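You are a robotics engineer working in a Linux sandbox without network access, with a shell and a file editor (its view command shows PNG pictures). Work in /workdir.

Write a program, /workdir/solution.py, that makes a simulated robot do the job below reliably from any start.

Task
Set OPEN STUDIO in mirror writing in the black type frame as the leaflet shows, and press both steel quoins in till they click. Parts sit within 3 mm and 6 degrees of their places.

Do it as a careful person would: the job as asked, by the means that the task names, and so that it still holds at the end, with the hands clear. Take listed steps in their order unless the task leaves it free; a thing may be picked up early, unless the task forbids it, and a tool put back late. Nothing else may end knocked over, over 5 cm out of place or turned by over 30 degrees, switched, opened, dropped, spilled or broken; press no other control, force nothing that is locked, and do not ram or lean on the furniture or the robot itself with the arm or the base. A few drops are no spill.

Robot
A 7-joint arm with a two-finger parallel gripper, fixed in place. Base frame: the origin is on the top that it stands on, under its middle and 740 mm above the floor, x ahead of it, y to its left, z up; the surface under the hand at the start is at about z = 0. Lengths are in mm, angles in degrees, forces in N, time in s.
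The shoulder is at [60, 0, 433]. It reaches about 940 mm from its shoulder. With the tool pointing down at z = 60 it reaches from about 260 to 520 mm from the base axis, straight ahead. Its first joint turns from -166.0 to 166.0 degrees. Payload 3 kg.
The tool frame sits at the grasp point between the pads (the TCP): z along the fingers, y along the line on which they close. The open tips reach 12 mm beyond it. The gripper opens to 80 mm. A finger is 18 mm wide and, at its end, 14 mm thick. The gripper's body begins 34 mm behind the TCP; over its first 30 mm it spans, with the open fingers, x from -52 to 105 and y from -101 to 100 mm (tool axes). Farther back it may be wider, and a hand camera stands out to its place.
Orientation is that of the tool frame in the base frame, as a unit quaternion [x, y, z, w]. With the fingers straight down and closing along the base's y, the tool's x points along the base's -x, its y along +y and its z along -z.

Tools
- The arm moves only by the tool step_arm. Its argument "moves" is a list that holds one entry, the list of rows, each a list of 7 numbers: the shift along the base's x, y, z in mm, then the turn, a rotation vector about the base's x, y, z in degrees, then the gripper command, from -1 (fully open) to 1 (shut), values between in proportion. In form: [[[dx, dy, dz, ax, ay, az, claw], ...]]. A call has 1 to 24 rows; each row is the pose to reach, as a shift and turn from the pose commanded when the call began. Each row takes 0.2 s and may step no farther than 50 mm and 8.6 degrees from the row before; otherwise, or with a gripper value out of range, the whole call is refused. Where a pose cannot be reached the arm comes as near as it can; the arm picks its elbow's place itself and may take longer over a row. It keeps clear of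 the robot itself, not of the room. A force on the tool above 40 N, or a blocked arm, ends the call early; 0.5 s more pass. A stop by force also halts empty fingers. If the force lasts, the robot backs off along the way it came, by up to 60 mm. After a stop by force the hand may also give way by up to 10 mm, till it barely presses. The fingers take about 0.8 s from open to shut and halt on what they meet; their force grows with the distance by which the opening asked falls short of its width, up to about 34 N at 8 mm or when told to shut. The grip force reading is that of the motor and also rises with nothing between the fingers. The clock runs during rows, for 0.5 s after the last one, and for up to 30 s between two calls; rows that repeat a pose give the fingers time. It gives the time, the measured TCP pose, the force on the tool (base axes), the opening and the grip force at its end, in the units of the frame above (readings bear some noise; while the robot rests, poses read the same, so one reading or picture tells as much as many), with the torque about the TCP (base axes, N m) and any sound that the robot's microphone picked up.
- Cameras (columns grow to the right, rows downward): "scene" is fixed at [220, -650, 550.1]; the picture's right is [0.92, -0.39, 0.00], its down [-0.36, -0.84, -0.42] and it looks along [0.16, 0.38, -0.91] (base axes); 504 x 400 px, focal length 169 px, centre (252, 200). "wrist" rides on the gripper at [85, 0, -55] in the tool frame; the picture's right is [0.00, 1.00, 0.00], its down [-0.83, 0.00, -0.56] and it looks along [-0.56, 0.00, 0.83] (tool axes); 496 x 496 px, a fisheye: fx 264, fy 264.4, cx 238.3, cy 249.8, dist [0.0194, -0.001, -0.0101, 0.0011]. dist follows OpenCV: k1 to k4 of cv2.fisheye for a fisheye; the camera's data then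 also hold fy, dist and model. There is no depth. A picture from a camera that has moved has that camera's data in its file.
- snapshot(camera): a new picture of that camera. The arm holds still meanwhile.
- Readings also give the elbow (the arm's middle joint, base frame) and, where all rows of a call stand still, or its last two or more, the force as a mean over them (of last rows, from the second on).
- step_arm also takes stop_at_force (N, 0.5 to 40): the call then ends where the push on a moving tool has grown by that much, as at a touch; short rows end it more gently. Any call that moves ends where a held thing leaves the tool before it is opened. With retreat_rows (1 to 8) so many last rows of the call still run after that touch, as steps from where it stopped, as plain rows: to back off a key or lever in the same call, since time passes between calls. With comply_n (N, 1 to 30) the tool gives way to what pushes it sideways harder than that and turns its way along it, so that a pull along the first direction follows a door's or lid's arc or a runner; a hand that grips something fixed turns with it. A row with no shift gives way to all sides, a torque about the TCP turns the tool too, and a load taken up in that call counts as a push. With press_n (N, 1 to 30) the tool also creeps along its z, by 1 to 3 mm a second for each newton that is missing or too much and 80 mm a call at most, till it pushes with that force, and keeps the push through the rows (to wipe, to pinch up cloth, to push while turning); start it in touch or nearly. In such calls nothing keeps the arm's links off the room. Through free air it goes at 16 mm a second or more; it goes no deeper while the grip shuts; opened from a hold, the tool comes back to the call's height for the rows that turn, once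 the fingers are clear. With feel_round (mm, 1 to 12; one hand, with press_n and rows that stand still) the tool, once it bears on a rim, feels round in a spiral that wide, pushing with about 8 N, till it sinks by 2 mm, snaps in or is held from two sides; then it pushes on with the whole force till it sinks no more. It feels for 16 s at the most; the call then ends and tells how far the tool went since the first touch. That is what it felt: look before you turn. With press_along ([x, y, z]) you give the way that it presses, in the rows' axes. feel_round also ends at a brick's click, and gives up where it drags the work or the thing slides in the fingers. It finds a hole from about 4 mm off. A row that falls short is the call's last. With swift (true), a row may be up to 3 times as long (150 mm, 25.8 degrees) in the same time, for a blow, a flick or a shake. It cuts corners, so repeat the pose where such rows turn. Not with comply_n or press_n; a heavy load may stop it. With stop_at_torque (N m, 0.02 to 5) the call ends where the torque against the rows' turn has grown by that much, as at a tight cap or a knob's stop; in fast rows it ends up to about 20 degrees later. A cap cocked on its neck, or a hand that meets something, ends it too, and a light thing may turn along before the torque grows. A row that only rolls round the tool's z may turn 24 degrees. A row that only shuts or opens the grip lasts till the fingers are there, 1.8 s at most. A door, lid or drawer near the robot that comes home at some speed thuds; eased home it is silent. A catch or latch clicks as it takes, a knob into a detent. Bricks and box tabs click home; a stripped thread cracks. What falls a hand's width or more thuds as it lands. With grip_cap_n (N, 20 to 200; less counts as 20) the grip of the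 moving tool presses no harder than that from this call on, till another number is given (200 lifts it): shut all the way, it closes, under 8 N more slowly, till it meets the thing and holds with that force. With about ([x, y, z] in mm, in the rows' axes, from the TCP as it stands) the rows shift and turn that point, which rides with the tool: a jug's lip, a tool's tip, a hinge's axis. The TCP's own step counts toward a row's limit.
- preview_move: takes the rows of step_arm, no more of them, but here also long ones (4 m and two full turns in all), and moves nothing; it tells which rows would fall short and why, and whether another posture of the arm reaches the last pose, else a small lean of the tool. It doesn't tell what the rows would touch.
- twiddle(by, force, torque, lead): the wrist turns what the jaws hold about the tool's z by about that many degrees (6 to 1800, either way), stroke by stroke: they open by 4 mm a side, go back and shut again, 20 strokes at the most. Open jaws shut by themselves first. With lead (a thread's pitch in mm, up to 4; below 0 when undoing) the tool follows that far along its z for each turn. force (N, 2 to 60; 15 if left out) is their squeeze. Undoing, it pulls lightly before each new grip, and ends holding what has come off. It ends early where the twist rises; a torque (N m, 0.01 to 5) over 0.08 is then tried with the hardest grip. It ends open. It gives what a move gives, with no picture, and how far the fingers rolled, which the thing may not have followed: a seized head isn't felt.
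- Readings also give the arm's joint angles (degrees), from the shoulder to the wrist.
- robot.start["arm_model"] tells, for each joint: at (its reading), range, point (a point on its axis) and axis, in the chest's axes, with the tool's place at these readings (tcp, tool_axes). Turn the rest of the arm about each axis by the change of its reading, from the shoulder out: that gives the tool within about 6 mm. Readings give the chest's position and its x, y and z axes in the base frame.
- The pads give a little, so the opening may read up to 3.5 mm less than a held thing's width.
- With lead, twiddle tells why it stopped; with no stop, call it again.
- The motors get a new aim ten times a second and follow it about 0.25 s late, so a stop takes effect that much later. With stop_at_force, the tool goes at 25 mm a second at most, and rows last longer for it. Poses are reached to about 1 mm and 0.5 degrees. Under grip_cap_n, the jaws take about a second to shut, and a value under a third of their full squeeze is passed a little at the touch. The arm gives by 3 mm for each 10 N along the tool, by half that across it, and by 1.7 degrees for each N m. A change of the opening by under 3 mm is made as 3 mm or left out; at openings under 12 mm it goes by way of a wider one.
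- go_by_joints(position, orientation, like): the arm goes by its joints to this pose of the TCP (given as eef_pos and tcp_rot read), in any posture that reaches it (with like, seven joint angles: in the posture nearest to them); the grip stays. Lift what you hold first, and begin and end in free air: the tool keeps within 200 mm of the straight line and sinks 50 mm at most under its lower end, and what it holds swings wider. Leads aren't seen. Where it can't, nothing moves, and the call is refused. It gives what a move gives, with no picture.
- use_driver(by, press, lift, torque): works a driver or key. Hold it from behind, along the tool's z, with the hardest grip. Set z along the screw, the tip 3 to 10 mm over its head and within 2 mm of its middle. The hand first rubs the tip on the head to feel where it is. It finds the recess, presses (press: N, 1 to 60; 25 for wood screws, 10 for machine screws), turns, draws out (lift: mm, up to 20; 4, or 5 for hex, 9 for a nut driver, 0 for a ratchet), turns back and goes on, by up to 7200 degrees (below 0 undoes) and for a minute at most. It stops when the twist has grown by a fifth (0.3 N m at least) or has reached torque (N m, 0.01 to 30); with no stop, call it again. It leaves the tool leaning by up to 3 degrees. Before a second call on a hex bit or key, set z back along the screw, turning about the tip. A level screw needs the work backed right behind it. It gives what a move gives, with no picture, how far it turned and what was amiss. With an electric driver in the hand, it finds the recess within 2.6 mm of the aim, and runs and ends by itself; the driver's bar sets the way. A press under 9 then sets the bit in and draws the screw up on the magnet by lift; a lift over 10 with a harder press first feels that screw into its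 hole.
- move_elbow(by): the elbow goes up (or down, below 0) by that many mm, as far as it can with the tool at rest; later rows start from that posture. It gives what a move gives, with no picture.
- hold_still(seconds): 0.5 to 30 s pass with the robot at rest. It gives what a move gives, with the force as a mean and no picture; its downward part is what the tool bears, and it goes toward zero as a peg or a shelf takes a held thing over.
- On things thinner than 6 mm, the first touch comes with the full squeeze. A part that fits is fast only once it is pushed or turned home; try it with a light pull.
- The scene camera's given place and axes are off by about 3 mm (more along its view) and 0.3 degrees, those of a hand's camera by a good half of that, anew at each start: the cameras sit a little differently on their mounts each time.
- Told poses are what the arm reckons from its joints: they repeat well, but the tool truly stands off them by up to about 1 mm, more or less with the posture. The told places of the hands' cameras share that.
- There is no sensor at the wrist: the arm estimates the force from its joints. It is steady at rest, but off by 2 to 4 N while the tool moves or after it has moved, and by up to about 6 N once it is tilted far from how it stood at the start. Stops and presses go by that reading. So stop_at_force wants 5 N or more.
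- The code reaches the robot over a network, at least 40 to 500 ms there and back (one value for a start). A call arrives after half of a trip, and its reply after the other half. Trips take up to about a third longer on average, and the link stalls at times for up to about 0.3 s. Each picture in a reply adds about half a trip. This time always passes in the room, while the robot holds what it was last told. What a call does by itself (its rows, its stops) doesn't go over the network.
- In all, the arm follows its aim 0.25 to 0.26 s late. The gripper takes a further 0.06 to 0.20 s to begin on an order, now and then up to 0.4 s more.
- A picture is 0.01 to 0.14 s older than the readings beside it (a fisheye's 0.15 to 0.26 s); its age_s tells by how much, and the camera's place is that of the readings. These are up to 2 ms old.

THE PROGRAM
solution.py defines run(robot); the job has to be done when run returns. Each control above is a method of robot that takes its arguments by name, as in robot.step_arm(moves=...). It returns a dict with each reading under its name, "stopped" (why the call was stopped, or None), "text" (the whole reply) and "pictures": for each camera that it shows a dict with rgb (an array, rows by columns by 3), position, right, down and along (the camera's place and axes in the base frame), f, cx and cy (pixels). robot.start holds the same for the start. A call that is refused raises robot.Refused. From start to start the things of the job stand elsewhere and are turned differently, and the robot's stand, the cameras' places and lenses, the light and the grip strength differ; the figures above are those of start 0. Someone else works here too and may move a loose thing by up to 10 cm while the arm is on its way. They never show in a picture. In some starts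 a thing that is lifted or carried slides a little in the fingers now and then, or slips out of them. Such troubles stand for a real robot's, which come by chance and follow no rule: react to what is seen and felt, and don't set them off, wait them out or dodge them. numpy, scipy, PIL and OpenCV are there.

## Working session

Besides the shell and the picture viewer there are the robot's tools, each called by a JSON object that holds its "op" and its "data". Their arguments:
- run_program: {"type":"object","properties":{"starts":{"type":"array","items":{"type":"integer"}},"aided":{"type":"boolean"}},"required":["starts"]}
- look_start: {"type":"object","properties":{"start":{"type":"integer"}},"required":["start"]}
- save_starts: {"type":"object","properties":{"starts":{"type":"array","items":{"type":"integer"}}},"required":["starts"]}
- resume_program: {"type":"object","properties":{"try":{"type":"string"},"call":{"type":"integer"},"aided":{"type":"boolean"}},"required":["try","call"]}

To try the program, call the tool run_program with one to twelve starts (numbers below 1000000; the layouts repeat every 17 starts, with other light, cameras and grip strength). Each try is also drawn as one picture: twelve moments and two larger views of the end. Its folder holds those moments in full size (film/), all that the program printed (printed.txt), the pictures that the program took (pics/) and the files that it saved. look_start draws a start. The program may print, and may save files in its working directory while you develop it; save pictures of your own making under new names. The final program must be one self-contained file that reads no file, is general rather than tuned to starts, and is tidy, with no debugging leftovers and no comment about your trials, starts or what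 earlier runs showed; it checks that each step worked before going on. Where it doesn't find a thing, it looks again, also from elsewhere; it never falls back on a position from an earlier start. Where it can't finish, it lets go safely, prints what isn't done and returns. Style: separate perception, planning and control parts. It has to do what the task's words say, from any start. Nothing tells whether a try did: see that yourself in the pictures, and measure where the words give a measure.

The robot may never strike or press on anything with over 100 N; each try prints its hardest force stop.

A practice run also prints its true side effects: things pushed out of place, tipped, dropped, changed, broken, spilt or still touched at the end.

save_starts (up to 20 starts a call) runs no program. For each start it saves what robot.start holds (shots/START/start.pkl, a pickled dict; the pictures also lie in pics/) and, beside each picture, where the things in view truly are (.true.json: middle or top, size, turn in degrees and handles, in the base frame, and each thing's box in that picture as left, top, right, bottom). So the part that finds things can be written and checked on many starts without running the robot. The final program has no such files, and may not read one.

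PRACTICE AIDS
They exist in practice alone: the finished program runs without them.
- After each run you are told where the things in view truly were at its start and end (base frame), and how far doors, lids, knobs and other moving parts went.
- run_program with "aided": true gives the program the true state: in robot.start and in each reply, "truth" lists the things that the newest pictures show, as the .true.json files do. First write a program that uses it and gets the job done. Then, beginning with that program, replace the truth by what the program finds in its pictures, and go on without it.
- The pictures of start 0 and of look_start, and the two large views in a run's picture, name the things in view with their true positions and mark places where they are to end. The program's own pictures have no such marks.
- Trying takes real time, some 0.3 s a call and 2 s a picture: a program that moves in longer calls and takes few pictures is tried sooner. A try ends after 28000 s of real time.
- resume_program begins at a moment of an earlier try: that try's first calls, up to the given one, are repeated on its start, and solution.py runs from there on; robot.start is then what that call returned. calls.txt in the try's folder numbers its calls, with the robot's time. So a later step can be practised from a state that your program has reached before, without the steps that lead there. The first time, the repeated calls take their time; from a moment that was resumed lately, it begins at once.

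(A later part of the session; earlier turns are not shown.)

```bash
cd /workdir && ls && wc -l src/*.py && cat src/a_geometry.py
```

```text
dev
final_033.py
final_052.py
final_055.py
final_056.py
pics
runs
shots
solution.py
src
src_bak1
src_bak10
src_bak2
src_bak3
src_bak4
src_bak5
src_bak6
src_bak7
src_bak8
src_bak9
src_bak9_pre
start0
u3.txt
u6a.txt
u6b.txt
ua.txt
ub.txt
v
   235 src/a_geometry.py
   662 src/b_perception.py
   210 src/c_bench.py
   179 src/d_planning.py
   413 src/e_planning.py
    94 src/f_control.py
   515 src/g_job.py
  2308 total
"""Set OPEN STUDIO in mirror writing in the type frame and lock it with two quoins.

Lengths are in mm, angles in degrees, poses are 4 x 4 matrices. A part's own axes stand on
the middle of its underside: x to the right of the upright letter, y to its head, z up.
The frame's axes lie the same way, with the quoin side at -y.
"""
from collections import Counter
from contextlib import suppress
from copy import copy
from dataclasses import dataclass, replace
from functools import cache
from itertools import islice, product

import cv2
import numpy as np
from scipy.spatial.transform import Rotation


# ======================================================================================
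# Geometry
# ======================================================================================

def make_pose(position=(0, 0, 0), yaw=0.0):
    """An upright pose."""
    c, s = np.cos(np.radians(yaw)), np.sin(np.radians(yaw))
    pose = np.eye(4)
    pose[:2, :2] = [[c, -s], [s, c]]
    pose[:3, 3] = position
    return pose


def turned(rotvec, position=(0, 0, 0)):
    """The pose with this rotation vector and position."""
    pose = np.eye(4)
    pose[:3, :3] = Rotation.from_rotvec(rotvec, degrees=True).as_matrix()
    pose[:3, 3] = position
    return pose


def inverse(pose):
    return np.linalg.inv(pose)


def apply(pose, points):
    return np.asarray(points, float) @ pose[:3, :3].T + pose[:3, 3]


def raised(pose, by):
    return make_pose((0, 0, by)) @ pose


def yaw_of(pose):
    return np.degrees(np.arctan2(pose[1, 0], pose[0, 0]))


def wrap(angle, period=360.0):
    return (angle + period / 2) % period - period / 2


def rotvec_of(matrix):
    return Rotation.from_matrix(matrix[..., :3, :3]).as_rotvec(degrees=True)


def distance(a, b):
    """The level distance between two poses."""
    return float(np.hypot(*(a[:2, 3] - b[:2, 3])))


def unit(vectors):
    return vectors / np.maximum(np.linalg.norm(vectors, axis=-1, keepdims=True), 1e-12)


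def ramp(values, low, high):
    return np.clip((values - low) / (high - low), 0, 1)


class Boxes:
    """A set of oriented boxes."""

    def __init__(self, centre=(), axes=(), half=()):
        self.centre = np.reshape(centre, (-1, 3)).astype(float)
        self.axes = np.reshape(axes, (-1, 3, 3)).astype(float)
        self.half = np.reshape(half, (-1, 3)).astype(float)

    @classmethod
    def spanning(cls, *spans):
        """Boxes from (x0, x1, y0, y1, z0, z1) spans."""
        spans = np.reshape(spans, (-1, 3, 2))
        return cls(spans.mean(2), [np.eye(3)] * len(spans), np.ptp(spans, axis=2) / 2)

    def __add__(self, other):
        return Boxes(np.vstack([self.centre, other.centre]),
                     np.vstack([self.axes, other.axes]), np.vstack([self.half, other.half]))

    def at(self, poses):
        """These boxes moved to one pose, or a copy of them at each of several poses."""
        poses = np.reshape(poses, (-1, 1, 4, 4))
        centre = (poses[..., :3, :3] @ self.centre[..., None])[..., 0] + poses[..., :3, 3]
        return Boxes(centre, poses[..., :3, :3] @ self.axes, np.tile(self.half, (len(poses), 1)))

    def grown(self, margin):
        return Boxes(self.centre, self.axes, np.maximum(self.half + margin, 0.01))

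    def overlaps(self, other):
        """For each box, whether it overlaps any of the other boxes (separating axes)."""
        spans = [np.einsum("nij,nj->ni", abs(b.axes), b.half) for b in (self, other)]
        offset = other.centre[None] - self.centre[:, None]
        i, j = np.nonzero((abs(offset) < spans[0][:, None] + spans[1][None]).all(2))
        a, b = self.axes[i].transpose(0, 2, 1), other.axes[j].transpose(0, 2, 1)
        tests = np.concatenate([a, b, np.cross(a[:, :, None], b[:, None]).reshape(-1, 9, 3)], 1)
        extent = (abs(tests @ self.axes[i]) @ self.half[i, :, None]
                  + abs(tests @ other.axes[j]) @ other.half[j, :, None])
        apart = (abs(tests @ offset[i, j, :, None]) > extent + 1e-6).any((1, 2))
        hit = np.zeros(len(self.centre), bool)
        hit[i[~apart]] = True
        return hit

    def hide(self, eye, points):
        """For each point, whether a box lies between the eye and it."""
        hidden = np.zeros(len(points), bool)
        for centre, axes, half in zip(self.centre, self.axes, self.half):
            start, way = (eye - centre) @ axes, (points - eye) @ axes
            way[abs(way) < 1e-9] = 1e-9
            ends = (-half - start) / way, (half - start) / way
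            enter, leave = np.minimum(*ends).max(1), np.maximum(*ends).min(1)
            hidden |= (enter < leave) & (enter < 1) & (leave > 0)
        return hidden


# ======================================================================================
# The things of the job
# ======================================================================================

BLOCK_DEPTH, BODY_HEIGHT, TYPE_HEIGHT = 42.0, 20.0, 23.0

# Width of each type block and the outline of its raised face (clockwise; holes the other way).
TYPE = {
    "leaf": (22.5, ["0,18 2.5,16.7 5.2,13.4 7.5,8.6 8.6,3.6 8.7,0 8.6,-3.6 7.5,-8.6 5.2,-13.4 "
                    "2.5,-16.7 0,-18 -2.5,-16.7 -5.2,-13.4 -7.5,-8.6 -8.6,-3.6 -8.7,0 -8.6,3.6 "
                    "-7.5,8.6 -5.2,13.4 -2.5,16.7"]),
    "O": (32.0, ["0,19 4.6,18.6 8.8,17.5 12.2,15.2 14.2,11.7 14.5,7 14.5,-7 14.2,-11.7 "
                 "12.2,-15.2 8.8,-17.5 4.6,-18.6 0,-19 -4.6,-18.6 -8.8,-17.5 -12.2,-15.2 "
                 "-14.2,-11.7 -14.5,-7 -14.5,7 -14.2,11.7 -12.2,15.2 -8.8,17.5 -4.6,18.6",
                 "-2.2,11.3 -2.75,9 -2.75,-9 -2.2,-11.3 0,-12.1 2.2,-11.3 2.75,-9 2.75,9 "
                 "2.2,11.3 0,12.1"]),
    "P": (26.1, ["11.6,19 11.6,-19 2.2,-19 2.2,-4 -3,-4 -6.9,-3.1 -9.7,-0.8 -11.2,2.9 -11.6,8.1 "
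                 "-11,12.8 -9.2,16.3 -6.3,18.2 -2.5,19",
                 "2.2,11.9 -0.2,11.9 -1.6,10.6 -1.7,7.7 -1.4,4.5 -0.1,3.2 2.2,3.1"]),
    "E": (21.0, ["-8.4,19 9,19 9,-19 -9,-19 -9,-11.5 0.1,-11.5 0.1,-2.9 -8.1,-2.9 -8.1,4.2 "
                 "0.1,4.2 0.1,11.5 -8.4,11.5"]),
    "N": (34.1, ["-15.5,19 -3.4,19 -3,2.5 2.5,19 15.5,19 15.5,-19 3.2,-19 3.1,-1.9 -3.2,-19 "
                 "-15.5,-19"]),
    "S": (27.5, ["-11.9,8 -11.4,12.2 -9.8,15.6 -6.7,17.8 -2.7,18.8 2,19 6.8,18 10.1,15.8 "
                 "11.9,12.4 12.3,8.3 10.7,4.4 7.5,1.3 2.6,-2.1 -0.9,-5.1 -2.3,-7.8 -2.2,-10.5 "
                 "0,-12.1 2.2,-11.2 2.5,-7.9 2.4,-4.8 12.3,-4.8 12.3,-10.3 11,-14.5 8.3,-17.2 "
                 "4.2,-18.6 -1,-19 -5.7,-18.4 -9.4,-16.4 -11.5,-12.6 -12.3,-7.3 -11.6,-3.9 "
                 "-9.1,-0.3 -4.3,3.5 -0.2,6.4 2.3,9 2.5,11.2 0.3,12.2 -1.6,11 -2,8"]),
    "T": (24.0, ["-10.5,19 10.5,19 10.5,11.6 4.8,11.6 4.8,-19 -4.8,-19 -4.8,11.6 -10.5,11.6"]),
    "U": (29.0, ["-12.9,19 -2.6,19 -2.6,-9.3 -2.1,-11.3 0,-12.1 2.1,-11.3 2.6,-9.3 2.6,19 "
                 "12.9,19 12.9,-8.6 12.3,-12.7 10,-16.3 5.9,-18.4 0,-19 -5.9,-18.4 -10,-16.3 "
                 "-12.3,-12.7 -12.9,-8.6"]),
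    "D": (30.5, ["13.7,19 13.7,-19 -3,-19 -7.7,-18.2 -11.4,-16.1 -13.5,-12.2 -13.7,-6.7 "
                 "-13.7,6.7 -13.5,12.2 -11.4,16.1 -7.7,18.2 -3,19",
                 "2.5,12.2 -0.8,12.1 -2.2,11.3 -2.5,9.1 -2.5,-9.1 -2.2,-11.3 -0.8,-12.1 "
                 "2.5,-12.2"]),
    "I": (14.0, ["-3.9,19 3.9,19 3.9,-19 -3.9,-19"]),
}
NARROW, WIDE, QUOIN = "narrow spacer", "wide spacer", "quoin"
SPACERS = (NARROW, WIDE)
SIZE = {kind: np.array([width, BLOCK_DEPTH, TYPE_HEIGHT]) for kind, (width, _) in TYPE.items()}
SIZE.update({NARROW: np.array([157.8, 11.6, 16]), WIDE: np.array([157.8, 15.7, 16]),
             QUOIN: np.array([45.6, 23.7, 18])})
REVERSIBLE = {"leaf", "O", "I", NARROW, WIDE, QUOIN}   # the same after half a turn
NEARLY_REVERSIBLE = {"N": 0.1, "S": 0.05}               # and how little a picture tells then

# The leaflet's two lines, each from right to left, and the spacer that follows each.
LINES = [(["leaf", "O", "P", "E", "N", "leaf"], NARROW), (["S", "T", "U", "D", "I", "O"], WIDE)]
STOCK = Counter([kind for letters, spacer in LINES for kind in (*letters, spacer)] + [QUOIN] * 2)

FRAME_OUTER, FRAME_INNER = np.array([93.0, 81.7]), np.array([80.0, 68.75])   # half sizes
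RAIL_WIDTH, RAIL_TOP, BED = 13.0, 17.0, 3.0
LABEL = (-30.3, 30.3, -80.1, -71.7)
QUOIN_X, QUOIN_CORE = 38.8, 3.1
RIBS = Boxes.spanning(*[(x - 0.8, x + 0.8, -68.75, -50.5, 0, 9.5)
                        for x in (-63.2, -14.4, 14.4, 63.2)])
TRAY_HALF, TRAY_FLOOR, TRAY_RIM = np.array([125.0, 123.0]), 5.3, 12.0

# The leaflet stands on its lower edge, which is its x axis, and leans back along y.
LEAFLET_SLOPE, LEAFLET_HALF, LEAFLET_LENGTH = 60.0, 211.0, 308.0
LEAFLET_PRINTS = [[(-135.5, 93.2), (-57.5, 79.2), (-71.9, 16.6), (-151.1, 30.8)],
                  [(59.4, 85.5), (137.7, 85.5), (137.7, 17.0), (59.6, 17.0)]]

SHOULDER = np.array([60.0, 0.0, 433.0])
FINGER_TIP, FINGER_HALF, FINGER_THICKNESS, FULL_OPENING = 12.0, 9.0, 14.0, 80.0
CAMERA_OFFSET = np.array([85.0, 0.0, -55.0])
PALM = Boxes.spanning((-20, 20, -102, 102, -135, -34), (-44, 44, -44, 44, -250, -85),
                      (-52, 0, -20, 20, -105, -39))
CAMERA_BODY = Boxes.spanning((66, 108, -17, 17, -100, -46), (20, 70, -10, 10, -120, -72))
STAND = Boxes.spanning((-195, 148, -131, 214, 70, 100), (-90, 135, -95, 95, 100, 500),
                       (-200, -120, 130, 210, 100, 1200), (-125, 125, -125, 125, 0, 70))


def finger_boxes(opening):
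    """Both fingers in the tool's axes."""
    spans = []
    for side in (-1, 1):
        for half, inner, outer, back, front in ((FINGER_HALF, 0, FINGER_THICKNESS, -6, FINGER_TIP),
                                                (10, 5, 20, -14, -6), (10.5, 8, 27, -34, -14)):
            spans.append((-half, half, side * (opening / 2 + inner), side * (opening / 2 + outer),
                          back, front))
    return Boxes.spanning(*spans)


def solid(kind):
    """The box around a part, in its own axes."""
    x, y, z = SIZE[kind]
    return Boxes.spanning((-x / 2, x / 2, -y / 2, y / 2, 0, z))


def walls(outer, inner, floor, top):
    """The floor and the four walls of a flat case."""
    (a, b), (c, d) = outer, inner
    return Boxes.spanning((-a, a, -b, b, 0, floor), (-a, -c, -b, b, 0, top), (c, a, -b, b, 0, top),
                          (-a, a, -b, -d, 0, top), (-a, a, d, b, 0, top))


FRAME_WALLS = walls(FRAME_OUTER, FRAME_INNER, BED, RAIL_TOP)
FRAME_BODY = FRAME_WALLS + RIBS
TRAY_BODY = walls(TRAY_HALF, TRAY_HALF - 4, TRAY_FLOOR, TRAY_RIM)
LEAFLET_FACE = turned((LEAFLET_SLOPE, 0, 0))
TABLE = Boxes.spanning((-2000, 2000, -2000, 2000, -100, 0))
LEAFLET_SHEET = Boxes.spanning((-LEAFLET_HALF, LEAFLET_HALF, 0, LEAFLET_LENGTH, -20, 0))
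# The leaflet, and the strips beside it where odds and ends may lie.
BACKGROUND = LEAFLET_SHEET.at(LEAFLET_FACE) + Boxes.spanning(
    (-700, -LEAFLET_HALF - 60, 40, 300, 0, 80), (LEAFLET_HALF + 60, 700, 40, 300, 0, 80))
```

```bash
cd /workdir && cat src/c_bench.py
```

```text
# ======================================================================================
# Perception: what is known about the bench
# ======================================================================================

@dataclass(eq=False)
class Part:
    kind: str
    pose: np.ndarray
    quality: float = 1.0
    seated: bool = False   # at its place, where only a clear shift counts
    failed: tuple = ()     # holds in which it could not be taken or set down

    def body(self):
        return solid(self.kind).at(self.pose)


class Bench:
    """Where the trays, the leaflet, the frame and the loose parts were last seen. `looks` counts
    how often each of some `spots` was seen from above; the fewer, the more it is worth a look.
    `snags` are where the fingers keep meeting something that is not known."""

    def __init__(self, trays, leaflet, frame):
        self.trays, self.leaflet, self.frame = trays, leaflet, frame
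        self.parts, self.last_seen, self.snags = [], {}, Boxes()
        grid = product(range(-480, 481, 40), range(-280, 121, 40), [TYPE_HEIGHT])
        spots = apply(between(trays), list(grid))
        self.spots = spots[~STAND.grown(10).hide(np.array([0, 0, 3000]), spots)]
        off_tray = [abs(apply(inverse(tray), self.spots)[:, :2]).max(1) for tray in trays]
        self.looks = np.min(off_tray, 0) / 300

    def in_frame(self, point):
        return (abs(apply(inverse(self.frame), point)[:2]) < FRAME_INNER).all()

    def floor(self, point):
        """The height of the surface under a point."""
        if self.in_frame(point):
            return BED
        on_tray = any((abs(apply(inverse(t), point)[:2]) < TRAY_HALF).all() for t in self.trays)
        return TRAY_FLOOR if on_tray else 0.0

    def bodies(self, without=None):
        return sum((part.body() for part in self.parts if part is not without), Boxes())

    def furniture(self):
        return STAND + BACKGROUND.at(self.leaflet)

    def obstacles(self, without=None):
        return (STAND.grown(4) + BACKGROUND.at(self.leaflet) + TABLE + TRAY_BODY.at(self.trays)
                + FRAME_BODY.at(self.frame) + self.bodies(without) + self.snags)

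    def surroundings(self):
        """All that stands around the frame."""
        loose = [part.body() for part in self.parts if not self.in_frame(part.pose[:3, 3])]
        return sum(loose, STAND.grown(4) + BACKGROUND.at(self.leaflet) + TRAY_BODY.at(self.trays))

    def missing(self):
        return list(STOCK - Counter(part.kind for part in self.parts))

    def wanted(self):
        """The kinds to look out for: those that are missing or were not seen clearly."""
        return list(STOCK - Counter(part.kind for part in self.parts
                                    if part.quality > 0.75 or part.seated))

    def move_frame(self, pose):
        """Take a new pose of the frame; what lies in it goes along."""
        for part in self.parts:
            if self.in_frame(part.pose[:3, 3]):
                part.pose = pose @ inverse(self.frame) @ part.pose
        self.frame = pose

    def track_frame(self, view):
        """Refit the frame in a close view. Gives False if the view shows that it is not there."""
        hiders = self.furniture() + self.bodies()
        fit = fit_pose([view], frame_shape, self.frame, ON_TABLE, hiders)
        if fit.support > 0.5:
            self.move_frame(fit.pose)
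        return max(fit.support, fit.agreeing) > 0.5 or fit.seen < 0.25

    def track_trays(self, view):
        """Take a new pose for a tray that a view clearly shows to have moved."""
        hiders = self.furniture() + self.bodies()
        for index, tray in enumerate(self.trays):
            fit = fit_tray(view, tray, hiders)
            if fit.support > 0.85 and fit.seen > 0.5 and distance(fit.pose, tray) > 7:
                self.trays[index] = fit.pose

    def judge(self, view, kind, guess, hiders, span):
        """A part fitted near a guess, and that fit."""
        fit = fit_part(view, kind, guess, hiders, span)
        pose = make_pose((*fit.pose[:2, 3], guess[2, 3]), yaw_of(fit.pose))
        return Part(kind, pose, fit.support * likeness(view, kind, fit.pose, hiders)), fit

    def review(self, view, focus=None):
        """Refit the part in focus and those that are close and well in view; look for those
        that are gone. Gives the parts that were where they had been."""
        confirmed, lost = [], []
        fixed = self.furniture() + FRAME_BODY.at(self.frame).grown(-1)
        for part in self.parts:
            slant = distance(part.pose, view.pose) / (view.eye[2] - TYPE_HEIGHT)
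            if slant > 1.3 and part is not focus:
                continue
            hiders = fixed + self.bodies(without=part).grown(-1.5)
            seen = edges_in_view(view, part_shape(part.kind), part.pose, hiders)[1]
            if seen < (0.4 if part is focus else 0.6):
                continue
            found, fit = self.judge(view, part.kind, part.pose, hiders, (4, 4, 0))
            if found.quality > 0.35 or (part is focus and fit.support > 0.65):
                if not part.seated or distance(found.pose, part.pose) > 4.5:
                    part.pose, part.seated = found.pose, False
                part.quality = max(found.quality, part.quality)
                confirmed.append(part)
            elif fit.support < 0.65 and seen > 0.6:
                lost.append(part)
        for part in lost:
            self.forget(part)
        if lost:
            self.discover(view, self.missing())
        return confirmed

    def lies_as_before(self, kind, pose):
        """Whether a part points much as it did when last seen, or at first as the tray does.
        That decides for one that looks nearly the same either way round."""
        known = (part.pose for part in self.parts if part.kind == kind)
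        turn = inverse(next(known, self.last_seen.get(kind, self.trays[0]))) @ pose
        return turn[0, 0] + turn[1, 1] > 0

    def locate_fallen(self, views, kind):
        """A missing part at any tilt near where it was last seen, or None."""
        hiders = self.furniture() + (FRAME_BODY.at(self.frame) + self.bodies()).grown(-1)
        solids = TABLE + FRAME_WALLS.at(self.frame) + self.bodies()

        def has_room(pose, slack):
            return not solid(kind).grown(-slack).at(pose).overlaps(solids).any()

        finds, point = [], self.last_seen[kind][:3, 3]
        for guesses, refine in ((guess_tilted(views, kind, point), fit_tilted),
                                (guess_toppled(views, kind, point), fit_toppled)):
            for guess in islice((guess for guess in guesses if has_room(guess, 6)), 30):
                fit, alike = refine(views, kind, guess, hiders)
                if kind in NEARLY_REVERSIBLE and not self.lies_as_before(kind, fit.pose):
                    fit.pose = fit.pose @ make_pose(yaw=180)
                if fit.seen > 0.5 and has_room(fit.pose, 3):
                    finds.append(Part(kind, fit.pose, fit.support * alike))
        return max((part for part in finds if part.quality > 0.5), default=None,
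                   key=lambda part: part.quality)

    def rests(self, pose):
        """Whether a part at this pose stands on the surface under it."""
        return (pose[2, 2] > np.cos(np.radians(5))
                and abs(pose[2, 3] - self.floor(pose[:3, 3])) < 2.5)

    def settled(self, pose):
        """The upright pose on the surface under a pose."""
        return make_pose((*pose[:2, 3], self.floor(pose[:3, 3])), yaw_of(pose))

    def forget(self, part):
        """Drop a part that is not where it was; unless that is old news, search from there on."""
        self.parts.remove(part)
        if part.kind not in self.last_seen or distance(self.last_seen[part.kind], part.pose) > 20:
            away = np.hypot(*(self.spots - part.pose[:3, 3])[:, :2].T)
            self.looks = np.where(away < 150, away / 150 - 1, self.looks)
        self.last_seen[part.kind] = part.pose

    def next_spot(self):
        """The spot that is most worth a look."""
        index = np.argmin(self.looks)
        self.looks[index] += 1
        return self.spots[index]

    def against_frame(self, view, point):
        """Whether a point outside the frame has the frame's dark wall behind it in a view."""
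        behind = view.eye + (point - view.eye) * view.eye[2] / (view.eye[2] - point[2])
        return (not self.in_frame(point)
                and FRAME_BODY.at(self.frame).grown(2).hide(view.eye, behind[None])[0])

    def on_rim(self, part):
        return part.body().grown((-2, 0, -1)).overlaps(TRAY_RIMS.at(self.trays)).any()

    def discover(self, view, kinds):
        """Look for parts of these kinds all over a view; better finds replace worse ones."""
        finds, hiders = [], self.furniture()
        slant = np.hypot(*(self.spots - view.eye)[:, :2].T) / view.eye[2]
        self.looks += ramp(slant, 0.7, 0.2) * np.all(
            [view.shows(self.spots + (x, y, 0)) for x, y in product((-25, 25), repeat=2)], 0)
        for kind, top in guess_parts(view, kinds, hiders):
            point = top[:3, 3]
            for _ in range(2):
                floor = self.floor(point)
                point = view.eye + (top[:3, 3] - view.eye) * (
                    (floor + min(SIZE[kind][2], 21.5) - view.eye[2]) / (top[2, 3] - view.eye[2]))
            if kind == "I" and self.against_frame(view, point):   # that wall looks much the same
                continue
            for flip in (0, 180) if kind in NEARLY_REVERSIBLE else (0,):
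                guess = make_pose((*point[:2], floor), yaw_of(top) + flip)
                span = (24, 7, 0) if kind in SPACERS else (4, 4, 0)
                part, fit = self.judge(view, kind, guess, hiders, span)
                if kind in NEARLY_REVERSIBLE and self.lies_as_before(kind, part.pose):
                    part.quality += NEARLY_REVERSIBLE[kind]
                if kind in SPACERS and self.on_rim(part):   # which looks much like a spacer
                    part.quality -= 0.25
                if part.quality > 0.55 and fit.seen > (0.65 if kind in SPACERS else 0.8):
                    finds.append(part)
        known, self.parts = self.parts, []
        for part in sorted(known + finds, key=lambda part: -part.quality):
            core = part.body().grown(-2.5)
            others = self.bodies() + FRAME_WALLS.at(self.frame)
            if part.kind in self.missing() and not core.overlaps(others).any():
                self.parts.append(part)
```

```bash
cd /workdir && cat src/d_planning.py src/f_control.py
```

```text
# ======================================================================================
# Planning: reach and routes
# ======================================================================================

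WRIST_BACK, WRIST_OFFSET = 207.0, 88.0   # from the TCP back to the wrist, and sideways to its joint
ARM_SPAN = (208.0, 708.0)                # from the shoulder to that joint
UPPER_ARM, FOREARM, FOREARM_CRANK = 326.6, 392.8, 12.1
LEAST_BEND = -30.0                       # between the forearm and the tool
TWIST_MIDDLE, TWIST_RANGE = -45.0, 170.0   # the last joint, helped by the elbow near its ends
# Room to spare: a plan has some, so that it outlasts a closer look; a guarded move needs less.
ROOMY, PLANNED, SNUG, TIGHT = 7.0, 1.2, 0.0, -1.5


def tool_pose(position, heading=0.0, lean=0.0):
    """Fingers down. At heading 0 they close along y, with the camera at -x; a lean turns the
    hand about the line of closing, camera side down."""
    return make_pose(position, heading) @ turned((0, -lean, 0)) @ np.diag([-1.0, 1, -1, 1])


def lean_of(pose):
    """The angle between the fingers and straight down."""
    return np.degrees(np.arctan2(np.hypot(*pose[:2, 2]), -pose[2, 2]))


def wrist_of(poses):
    return poses[..., :3, 3] - WRIST_BACK * poses[..., :3, 2] - SHOULDER


def bearing_of(poses):
    wrist = wrist_of(poses)
    return np.degrees(np.arctan2(wrist[..., 1], wrist[..., 0]))


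def twist_of(poses):
    """About how far the last joint stands from the middle of its range."""
    heading = np.degrees(np.arctan2(-poses[..., 0, 1], poses[..., 1, 1]))
    return wrap(bearing_of(poses) - heading - TWIST_MIDDLE)


def in_reach(poses, spare=0.0):
    """Whether the arm reaches each pose, with `spare` mm and twice as many degrees to spare.
    With nothing to spare, the wrist may have to turn over."""
    wrist, along = wrist_of(poses), poses[..., :3, 2]
    level = unit(wrist * (1, 1, 0))
    ahead = np.sum(level * along, -1)
    joint = wrist - WRIST_OFFSET * unit(level - along * ahead[..., None])
    span = np.linalg.norm(joint, axis=-1)
    cosine = (span ** 2 + FOREARM ** 2 - UPPER_ARM ** 2) / (2 * span * FOREARM)
    bend = np.degrees(np.arcsin(joint[..., 2] / span) - np.arccos(np.clip(cosine, -1, 1))
                      - np.arctan2(along[..., 2], ahead)) - FOREARM_CRANK
    return ((span > ARM_SPAN[0] + spare) & (span < ARM_SPAN[1] - spare)
            & (abs(twist_of(poses)) < TWIST_RANGE - 2 * spare)
            & ((bend > LEAST_BEND) | (spare <= 0)))


def strain(pose):
    """A cost for a last joint that is near an end of its range."""
    return 10 * max(0.0, abs(twist_of(pose)) - 145)


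def effort(start, end):
    """A cost for going from one pose to another."""
    return (np.linalg.norm(end[:3, 3] - start[:3, 3]) + abs(twist_of(end) - twist_of(start))
            + strain(end))


def glide(start, end, step, turn=7.5):
    """Evenly spaced poses on the straight way to `end`, turning within the last joint's range."""
    swing = wrap(bearing_of(end) - bearing_of(start)) - (twist_of(end) - twist_of(start))
    tip = rotvec_of(inverse(make_pose(yaw=swing) @ start) @ end)
    shift = end[:3, 3] - start[:3, 3]
    count = int(max(np.linalg.norm(shift) / step, (abs(swing) + np.linalg.norm(tip)) / turn)) + 1
    shares = np.arange(1, count + 1)[:, None] / count
    poses = np.tile(np.eye(4), (count, 1, 1))
    poses[:, :3, 3] = start[:3, 3] + shares * shift
    poses[:, :3, :3] = (Rotation.from_rotvec(shares * (0, 0, swing), degrees=True).as_matrix()
                        @ start[:3, :3]
                        @ Rotation.from_rotvec(shares * tip, degrees=True).as_matrix())
    return poses


@cache
def hand_boxes(opening, spare):
    return (PALM + CAMERA_BODY).grown(2 + spare) + finger_boxes(opening).grown(0.4 + spare / 2)


def clear(poses, opening, obstacles, spare, load=Boxes()):
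    """Whether the arm reaches all these poses with hand and load (in the tool's axes) touching
    nothing, with that much room to spare."""
    poses, body = np.reshape(poses, (-1, 4, 4)), hand_boxes(opening, spare) + load
    return in_reach(poses, spare).all() and fits(poses, body, obstacles)


def fits(poses, body, obstacles):
    return not body.at(poses).overlaps(obstacles).any()


def routes(start, end, opening, load, obstacles):
    """Free routes as lists of corners, the best first: straight if that will do, else stepping
    aside or up at either end. The long leg keeps a wider berth than those steps."""
    close, wide = hand_boxes(opening, TIGHT - 1) + load, hand_boxes(opening, ROOMY) + load.grown(3)
    slack = next((slack for slack in (10, 25, 50) if in_reach(start, 5 - slack)), 100)

    def free(a, b, body):
        poses = glide(a, b, 10, 5)
        return in_reach(poses, -slack).all() and fits(poses, body, obstacles)

    if free(start, end, close if effort(start, end) < 25 else wide):
        yield [end]
    asides = [np.zeros(2)] + [reach * make_pose(yaw=yaw)[:2, 0]
                              for reach in (30, 80, 160) for yaw in range(0, 360, 45)]
    for climb in (0, 25, 80, 160):
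        level = max(start[2, 3], end[2, 3]) + climb
        firsts, lasts = ([step for step in (make_pose((*aside, level - pose[2, 3])) @ pose
                                            for aside in asides)
                          if in_reach(step) and fits(step, wide, obstacles)
                          and free(pose, step, close)]
                         for pose in (start, end))
        pairs = sorted(product(firsts, lasts), key=lambda pair: distance(start, pair[0])
                       + distance(*pair) + distance(pair[1], end))
        for first, last in pairs:
            if free(first, last, wide):
                yield [first, last, end]
                break


def polar_pose(bearing, reach, height, twist):
    """An upright tool pose at some bearing and reach from the shoulder."""
    position = apply(make_pose(SHOULDER, bearing), (reach, 0, height - SHOULDER[2]))
    return tool_pose(position, bearing - TWIST_MIDDLE - twist)


def lookouts(current):
    """High tool poses from which the hand camera looks outward, the nearest first."""
    middle = 0.7 * bearing_of(current)
    return [polar_pose(bearing, 440, 400, -TWIST_MIDDLE)
            for bearing in sorted(range(-100, 101, 40), key=lambda bearing: abs(bearing - middle))]


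def ways_round_mast(current):
    """Routes that free a forearm which is hooked round the mast on the robot's stand: on to the
    back, in over the shoulder, and out to the front."""
    for back, reach in product((185, 210), (140, 100)):
        outside = np.linspace((bearing_of(current), twist_of(current)), (back, 0), 5)
        yield ([polar_pose(bearing, 500, 400, twist) for bearing, twist in outside]
               + [polar_pose(bearing, reach, 580, 0) for bearing in (back, 130, 70)]
               + [polar_pose(70, 440, 400, 0)])


def havens(current, goal, obstacles):
    """Pairs of tool poses with wide room all round, between which the arm can change its
    posture: one low enough for a wrist that is turned over, and one turned as the goal is."""
    pairs = [(polar_pose(bearing_of(current) + swing, reach, height, twist_of(current) + turn),
              polar_pose(bearing_of(current) + swing, reach, 230, twist_of(goal)))
             for swing, reach, height, turn
             in product(range(-60, 61, 20), (330, 380), (130, 170), (0, -30, 30))]
    return sorted((pair for pair in pairs if fits(pair, hand_boxes(FULL_OPENING, 90), obstacles)),
                  key=lambda pair: effort(current, pair[0]))


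def plain_posture(pose):
    """Rough joint angles for a pose, with the elbow up and the wrist the right way round."""
    return [float(bearing_of(pose)), 0, 0, 150, 0, 30, float(TWIST_MIDDLE + twist_of(pose))]


def viewpoints(point, height, current):
    """Tool poses from which the hand camera looks down on a point, the best first."""
    poses = [tool_pose((point[0] + x, point[1] + y, height), heading)
             for x, y, heading in product(*[(0, -60, 60, -130, 130)] * 2, range(0, 360, 30))]
    around = np.array([(point[0] + x, point[1] + y, 10) for x, y in product((-25, 25), repeat=2)])

    def cost(pose):
        middle = apply(pose, CAMERA_OFFSET - (0.3 * height, 0, 0))
        hidden = STAND.hide(apply(pose, CAMERA_OFFSET), around).sum()
        return 3 * np.hypot(*(middle - point)[:2]) + 250 * hidden + effort(current, pose) / 2

    return sorted((pose for pose in poses if in_reach(pose)), key=cost)


# ======================================================================================
# Control: the arm
# ======================================================================================

class Trouble(Exception):
    """A step did not work."""


class Missing(Trouble):
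    """A part is nowhere to be seen."""


class Arm:
    """Moves the tool along poses and keeps the latest readings. The rows of a call count from
    the commanded pose, `aim`; the joints stick a little, so the measured one scatters about it."""
    ROWS = 20

    def __init__(self, robot):
        self.robot = robot
        self.mount, self.gain = np.zeros(6), np.ones(3)
        self.clicked, self.pose = False, None
        self.read(robot.start)
        self.aim, self.claw = self.pose, -1.0

    def read(self, reply):
        self.reply, self.came_from = reply, self.pose
        self.pose = make_pose(reply["eef_pos"])
        self.pose[:3, :3] = Rotation.from_quat(reply["tcp_rot"]).as_matrix()
        self.opening = reply["gripper_width"]
        self.clicked |= any(sound in str(reply.get("heard")) for sound in ("snap", "click"))

    def rows(self, poses):
        turns = rotvec_of(poses[:, :3, :3] @ self.aim[:3, :3].T)
        for before, turn in zip(turns, turns[1:]):   # keep the sense of a turn beyond a half
            if np.linalg.norm(turn - before) > 180:
                turn -= 360 * unit(turn)
        claws = np.full((len(poses), 1), self.claw)
        return [np.hstack([poses[:, :3, 3] - self.aim[:3, 3], turns, claws]).tolist()]

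    def follow(self, poses, **guard):
        """Go through poses that lie a row apart. Gives whether the arm came through."""
        for first in range(0, len(poses), self.ROWS):
            chunk = np.array(poses[first:first + self.ROWS])
            self.read(self.robot.step_arm(moves=self.rows(chunk), **guard))
            error = inverse(chunk[-1]) @ self.pose
            if (self.reply["stopped"] or np.linalg.norm(error[:3, 3]) > 5
                    or np.linalg.norm(rotvec_of(error)) > 1.5):
                self.aim = self.pose
                return False
            trust = 0.25 if np.linalg.norm(chunk[-1, :3, 3] - self.aim[:3, 3]) > 10 else 0.0
            self.aim = chunk[-1] @ turned(trust * rotvec_of(error), trust * error[:3, 3])
        return True

    def legs(self, corners, step, turn=7.5):
        return [glide(a, b, step, turn) for a, b in zip([self.aim, *corners], corners)]

    def move(self, *corners, step=40, **guard):
        """Go straight from corner to corner, with a short rest at each."""
        return self.follow([pose for leg in self.legs(corners, step) for pose in (*leg, leg[-1])],
                           **guard)

    def can_follow(self, corners):
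        rows = self.rows(np.concatenate(self.legs(corners, 400, 100)))
        return not self.robot.preview_move(moves=rows).get("would fall short")

    def raise_elbow(self):
        """Turning the tool swings the elbow aside; bring it back over the line of the arm."""
        bearing = make_pose(SHOULDER, bearing_of(self.pose))
        if abs(apply(inverse(bearing), self.reply["elbow"])[1]) > 25:
            self.read(self.robot.move_elbow(by=300))

    def contorted(self):
        """Whether the upper arm or the forearm has rolled over, as a long turn may make it."""
        return max(abs(self.reply["joint angles"][joint]) for joint in (2, 4)) > 115

    def change_posture(self, pose):
        """Swing by the joints to a pose in the plain posture, if the arm can."""
        with suppress(self.robot.Refused):
            self.read(self.robot.go_by_joints(
                position=pose[:3, 3].tolist(), like=plain_posture(pose),
                orientation=Rotation.from_matrix(pose[:3, :3]).as_quat().tolist()))
            self.aim = self.pose

    def set_opening(self, opening):
        self.claw = float(np.clip(1 - 2 * opening / FULL_OPENING, -1, 1))
        self.follow([self.aim] * 2)

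    def look(self, spare=0.0):
        """A picture from the hand camera. The hand is masked, but for `spare` mm at the pads."""
        picture = self.robot.snapshot(camera="wrist")["pictures"]["wrist"]
        hand = (PALM + finger_boxes(self.opening + 2 * spare)).grown(1.5).at(self.pose)
        return View(picture, self.mount, hand, self.gain)
```

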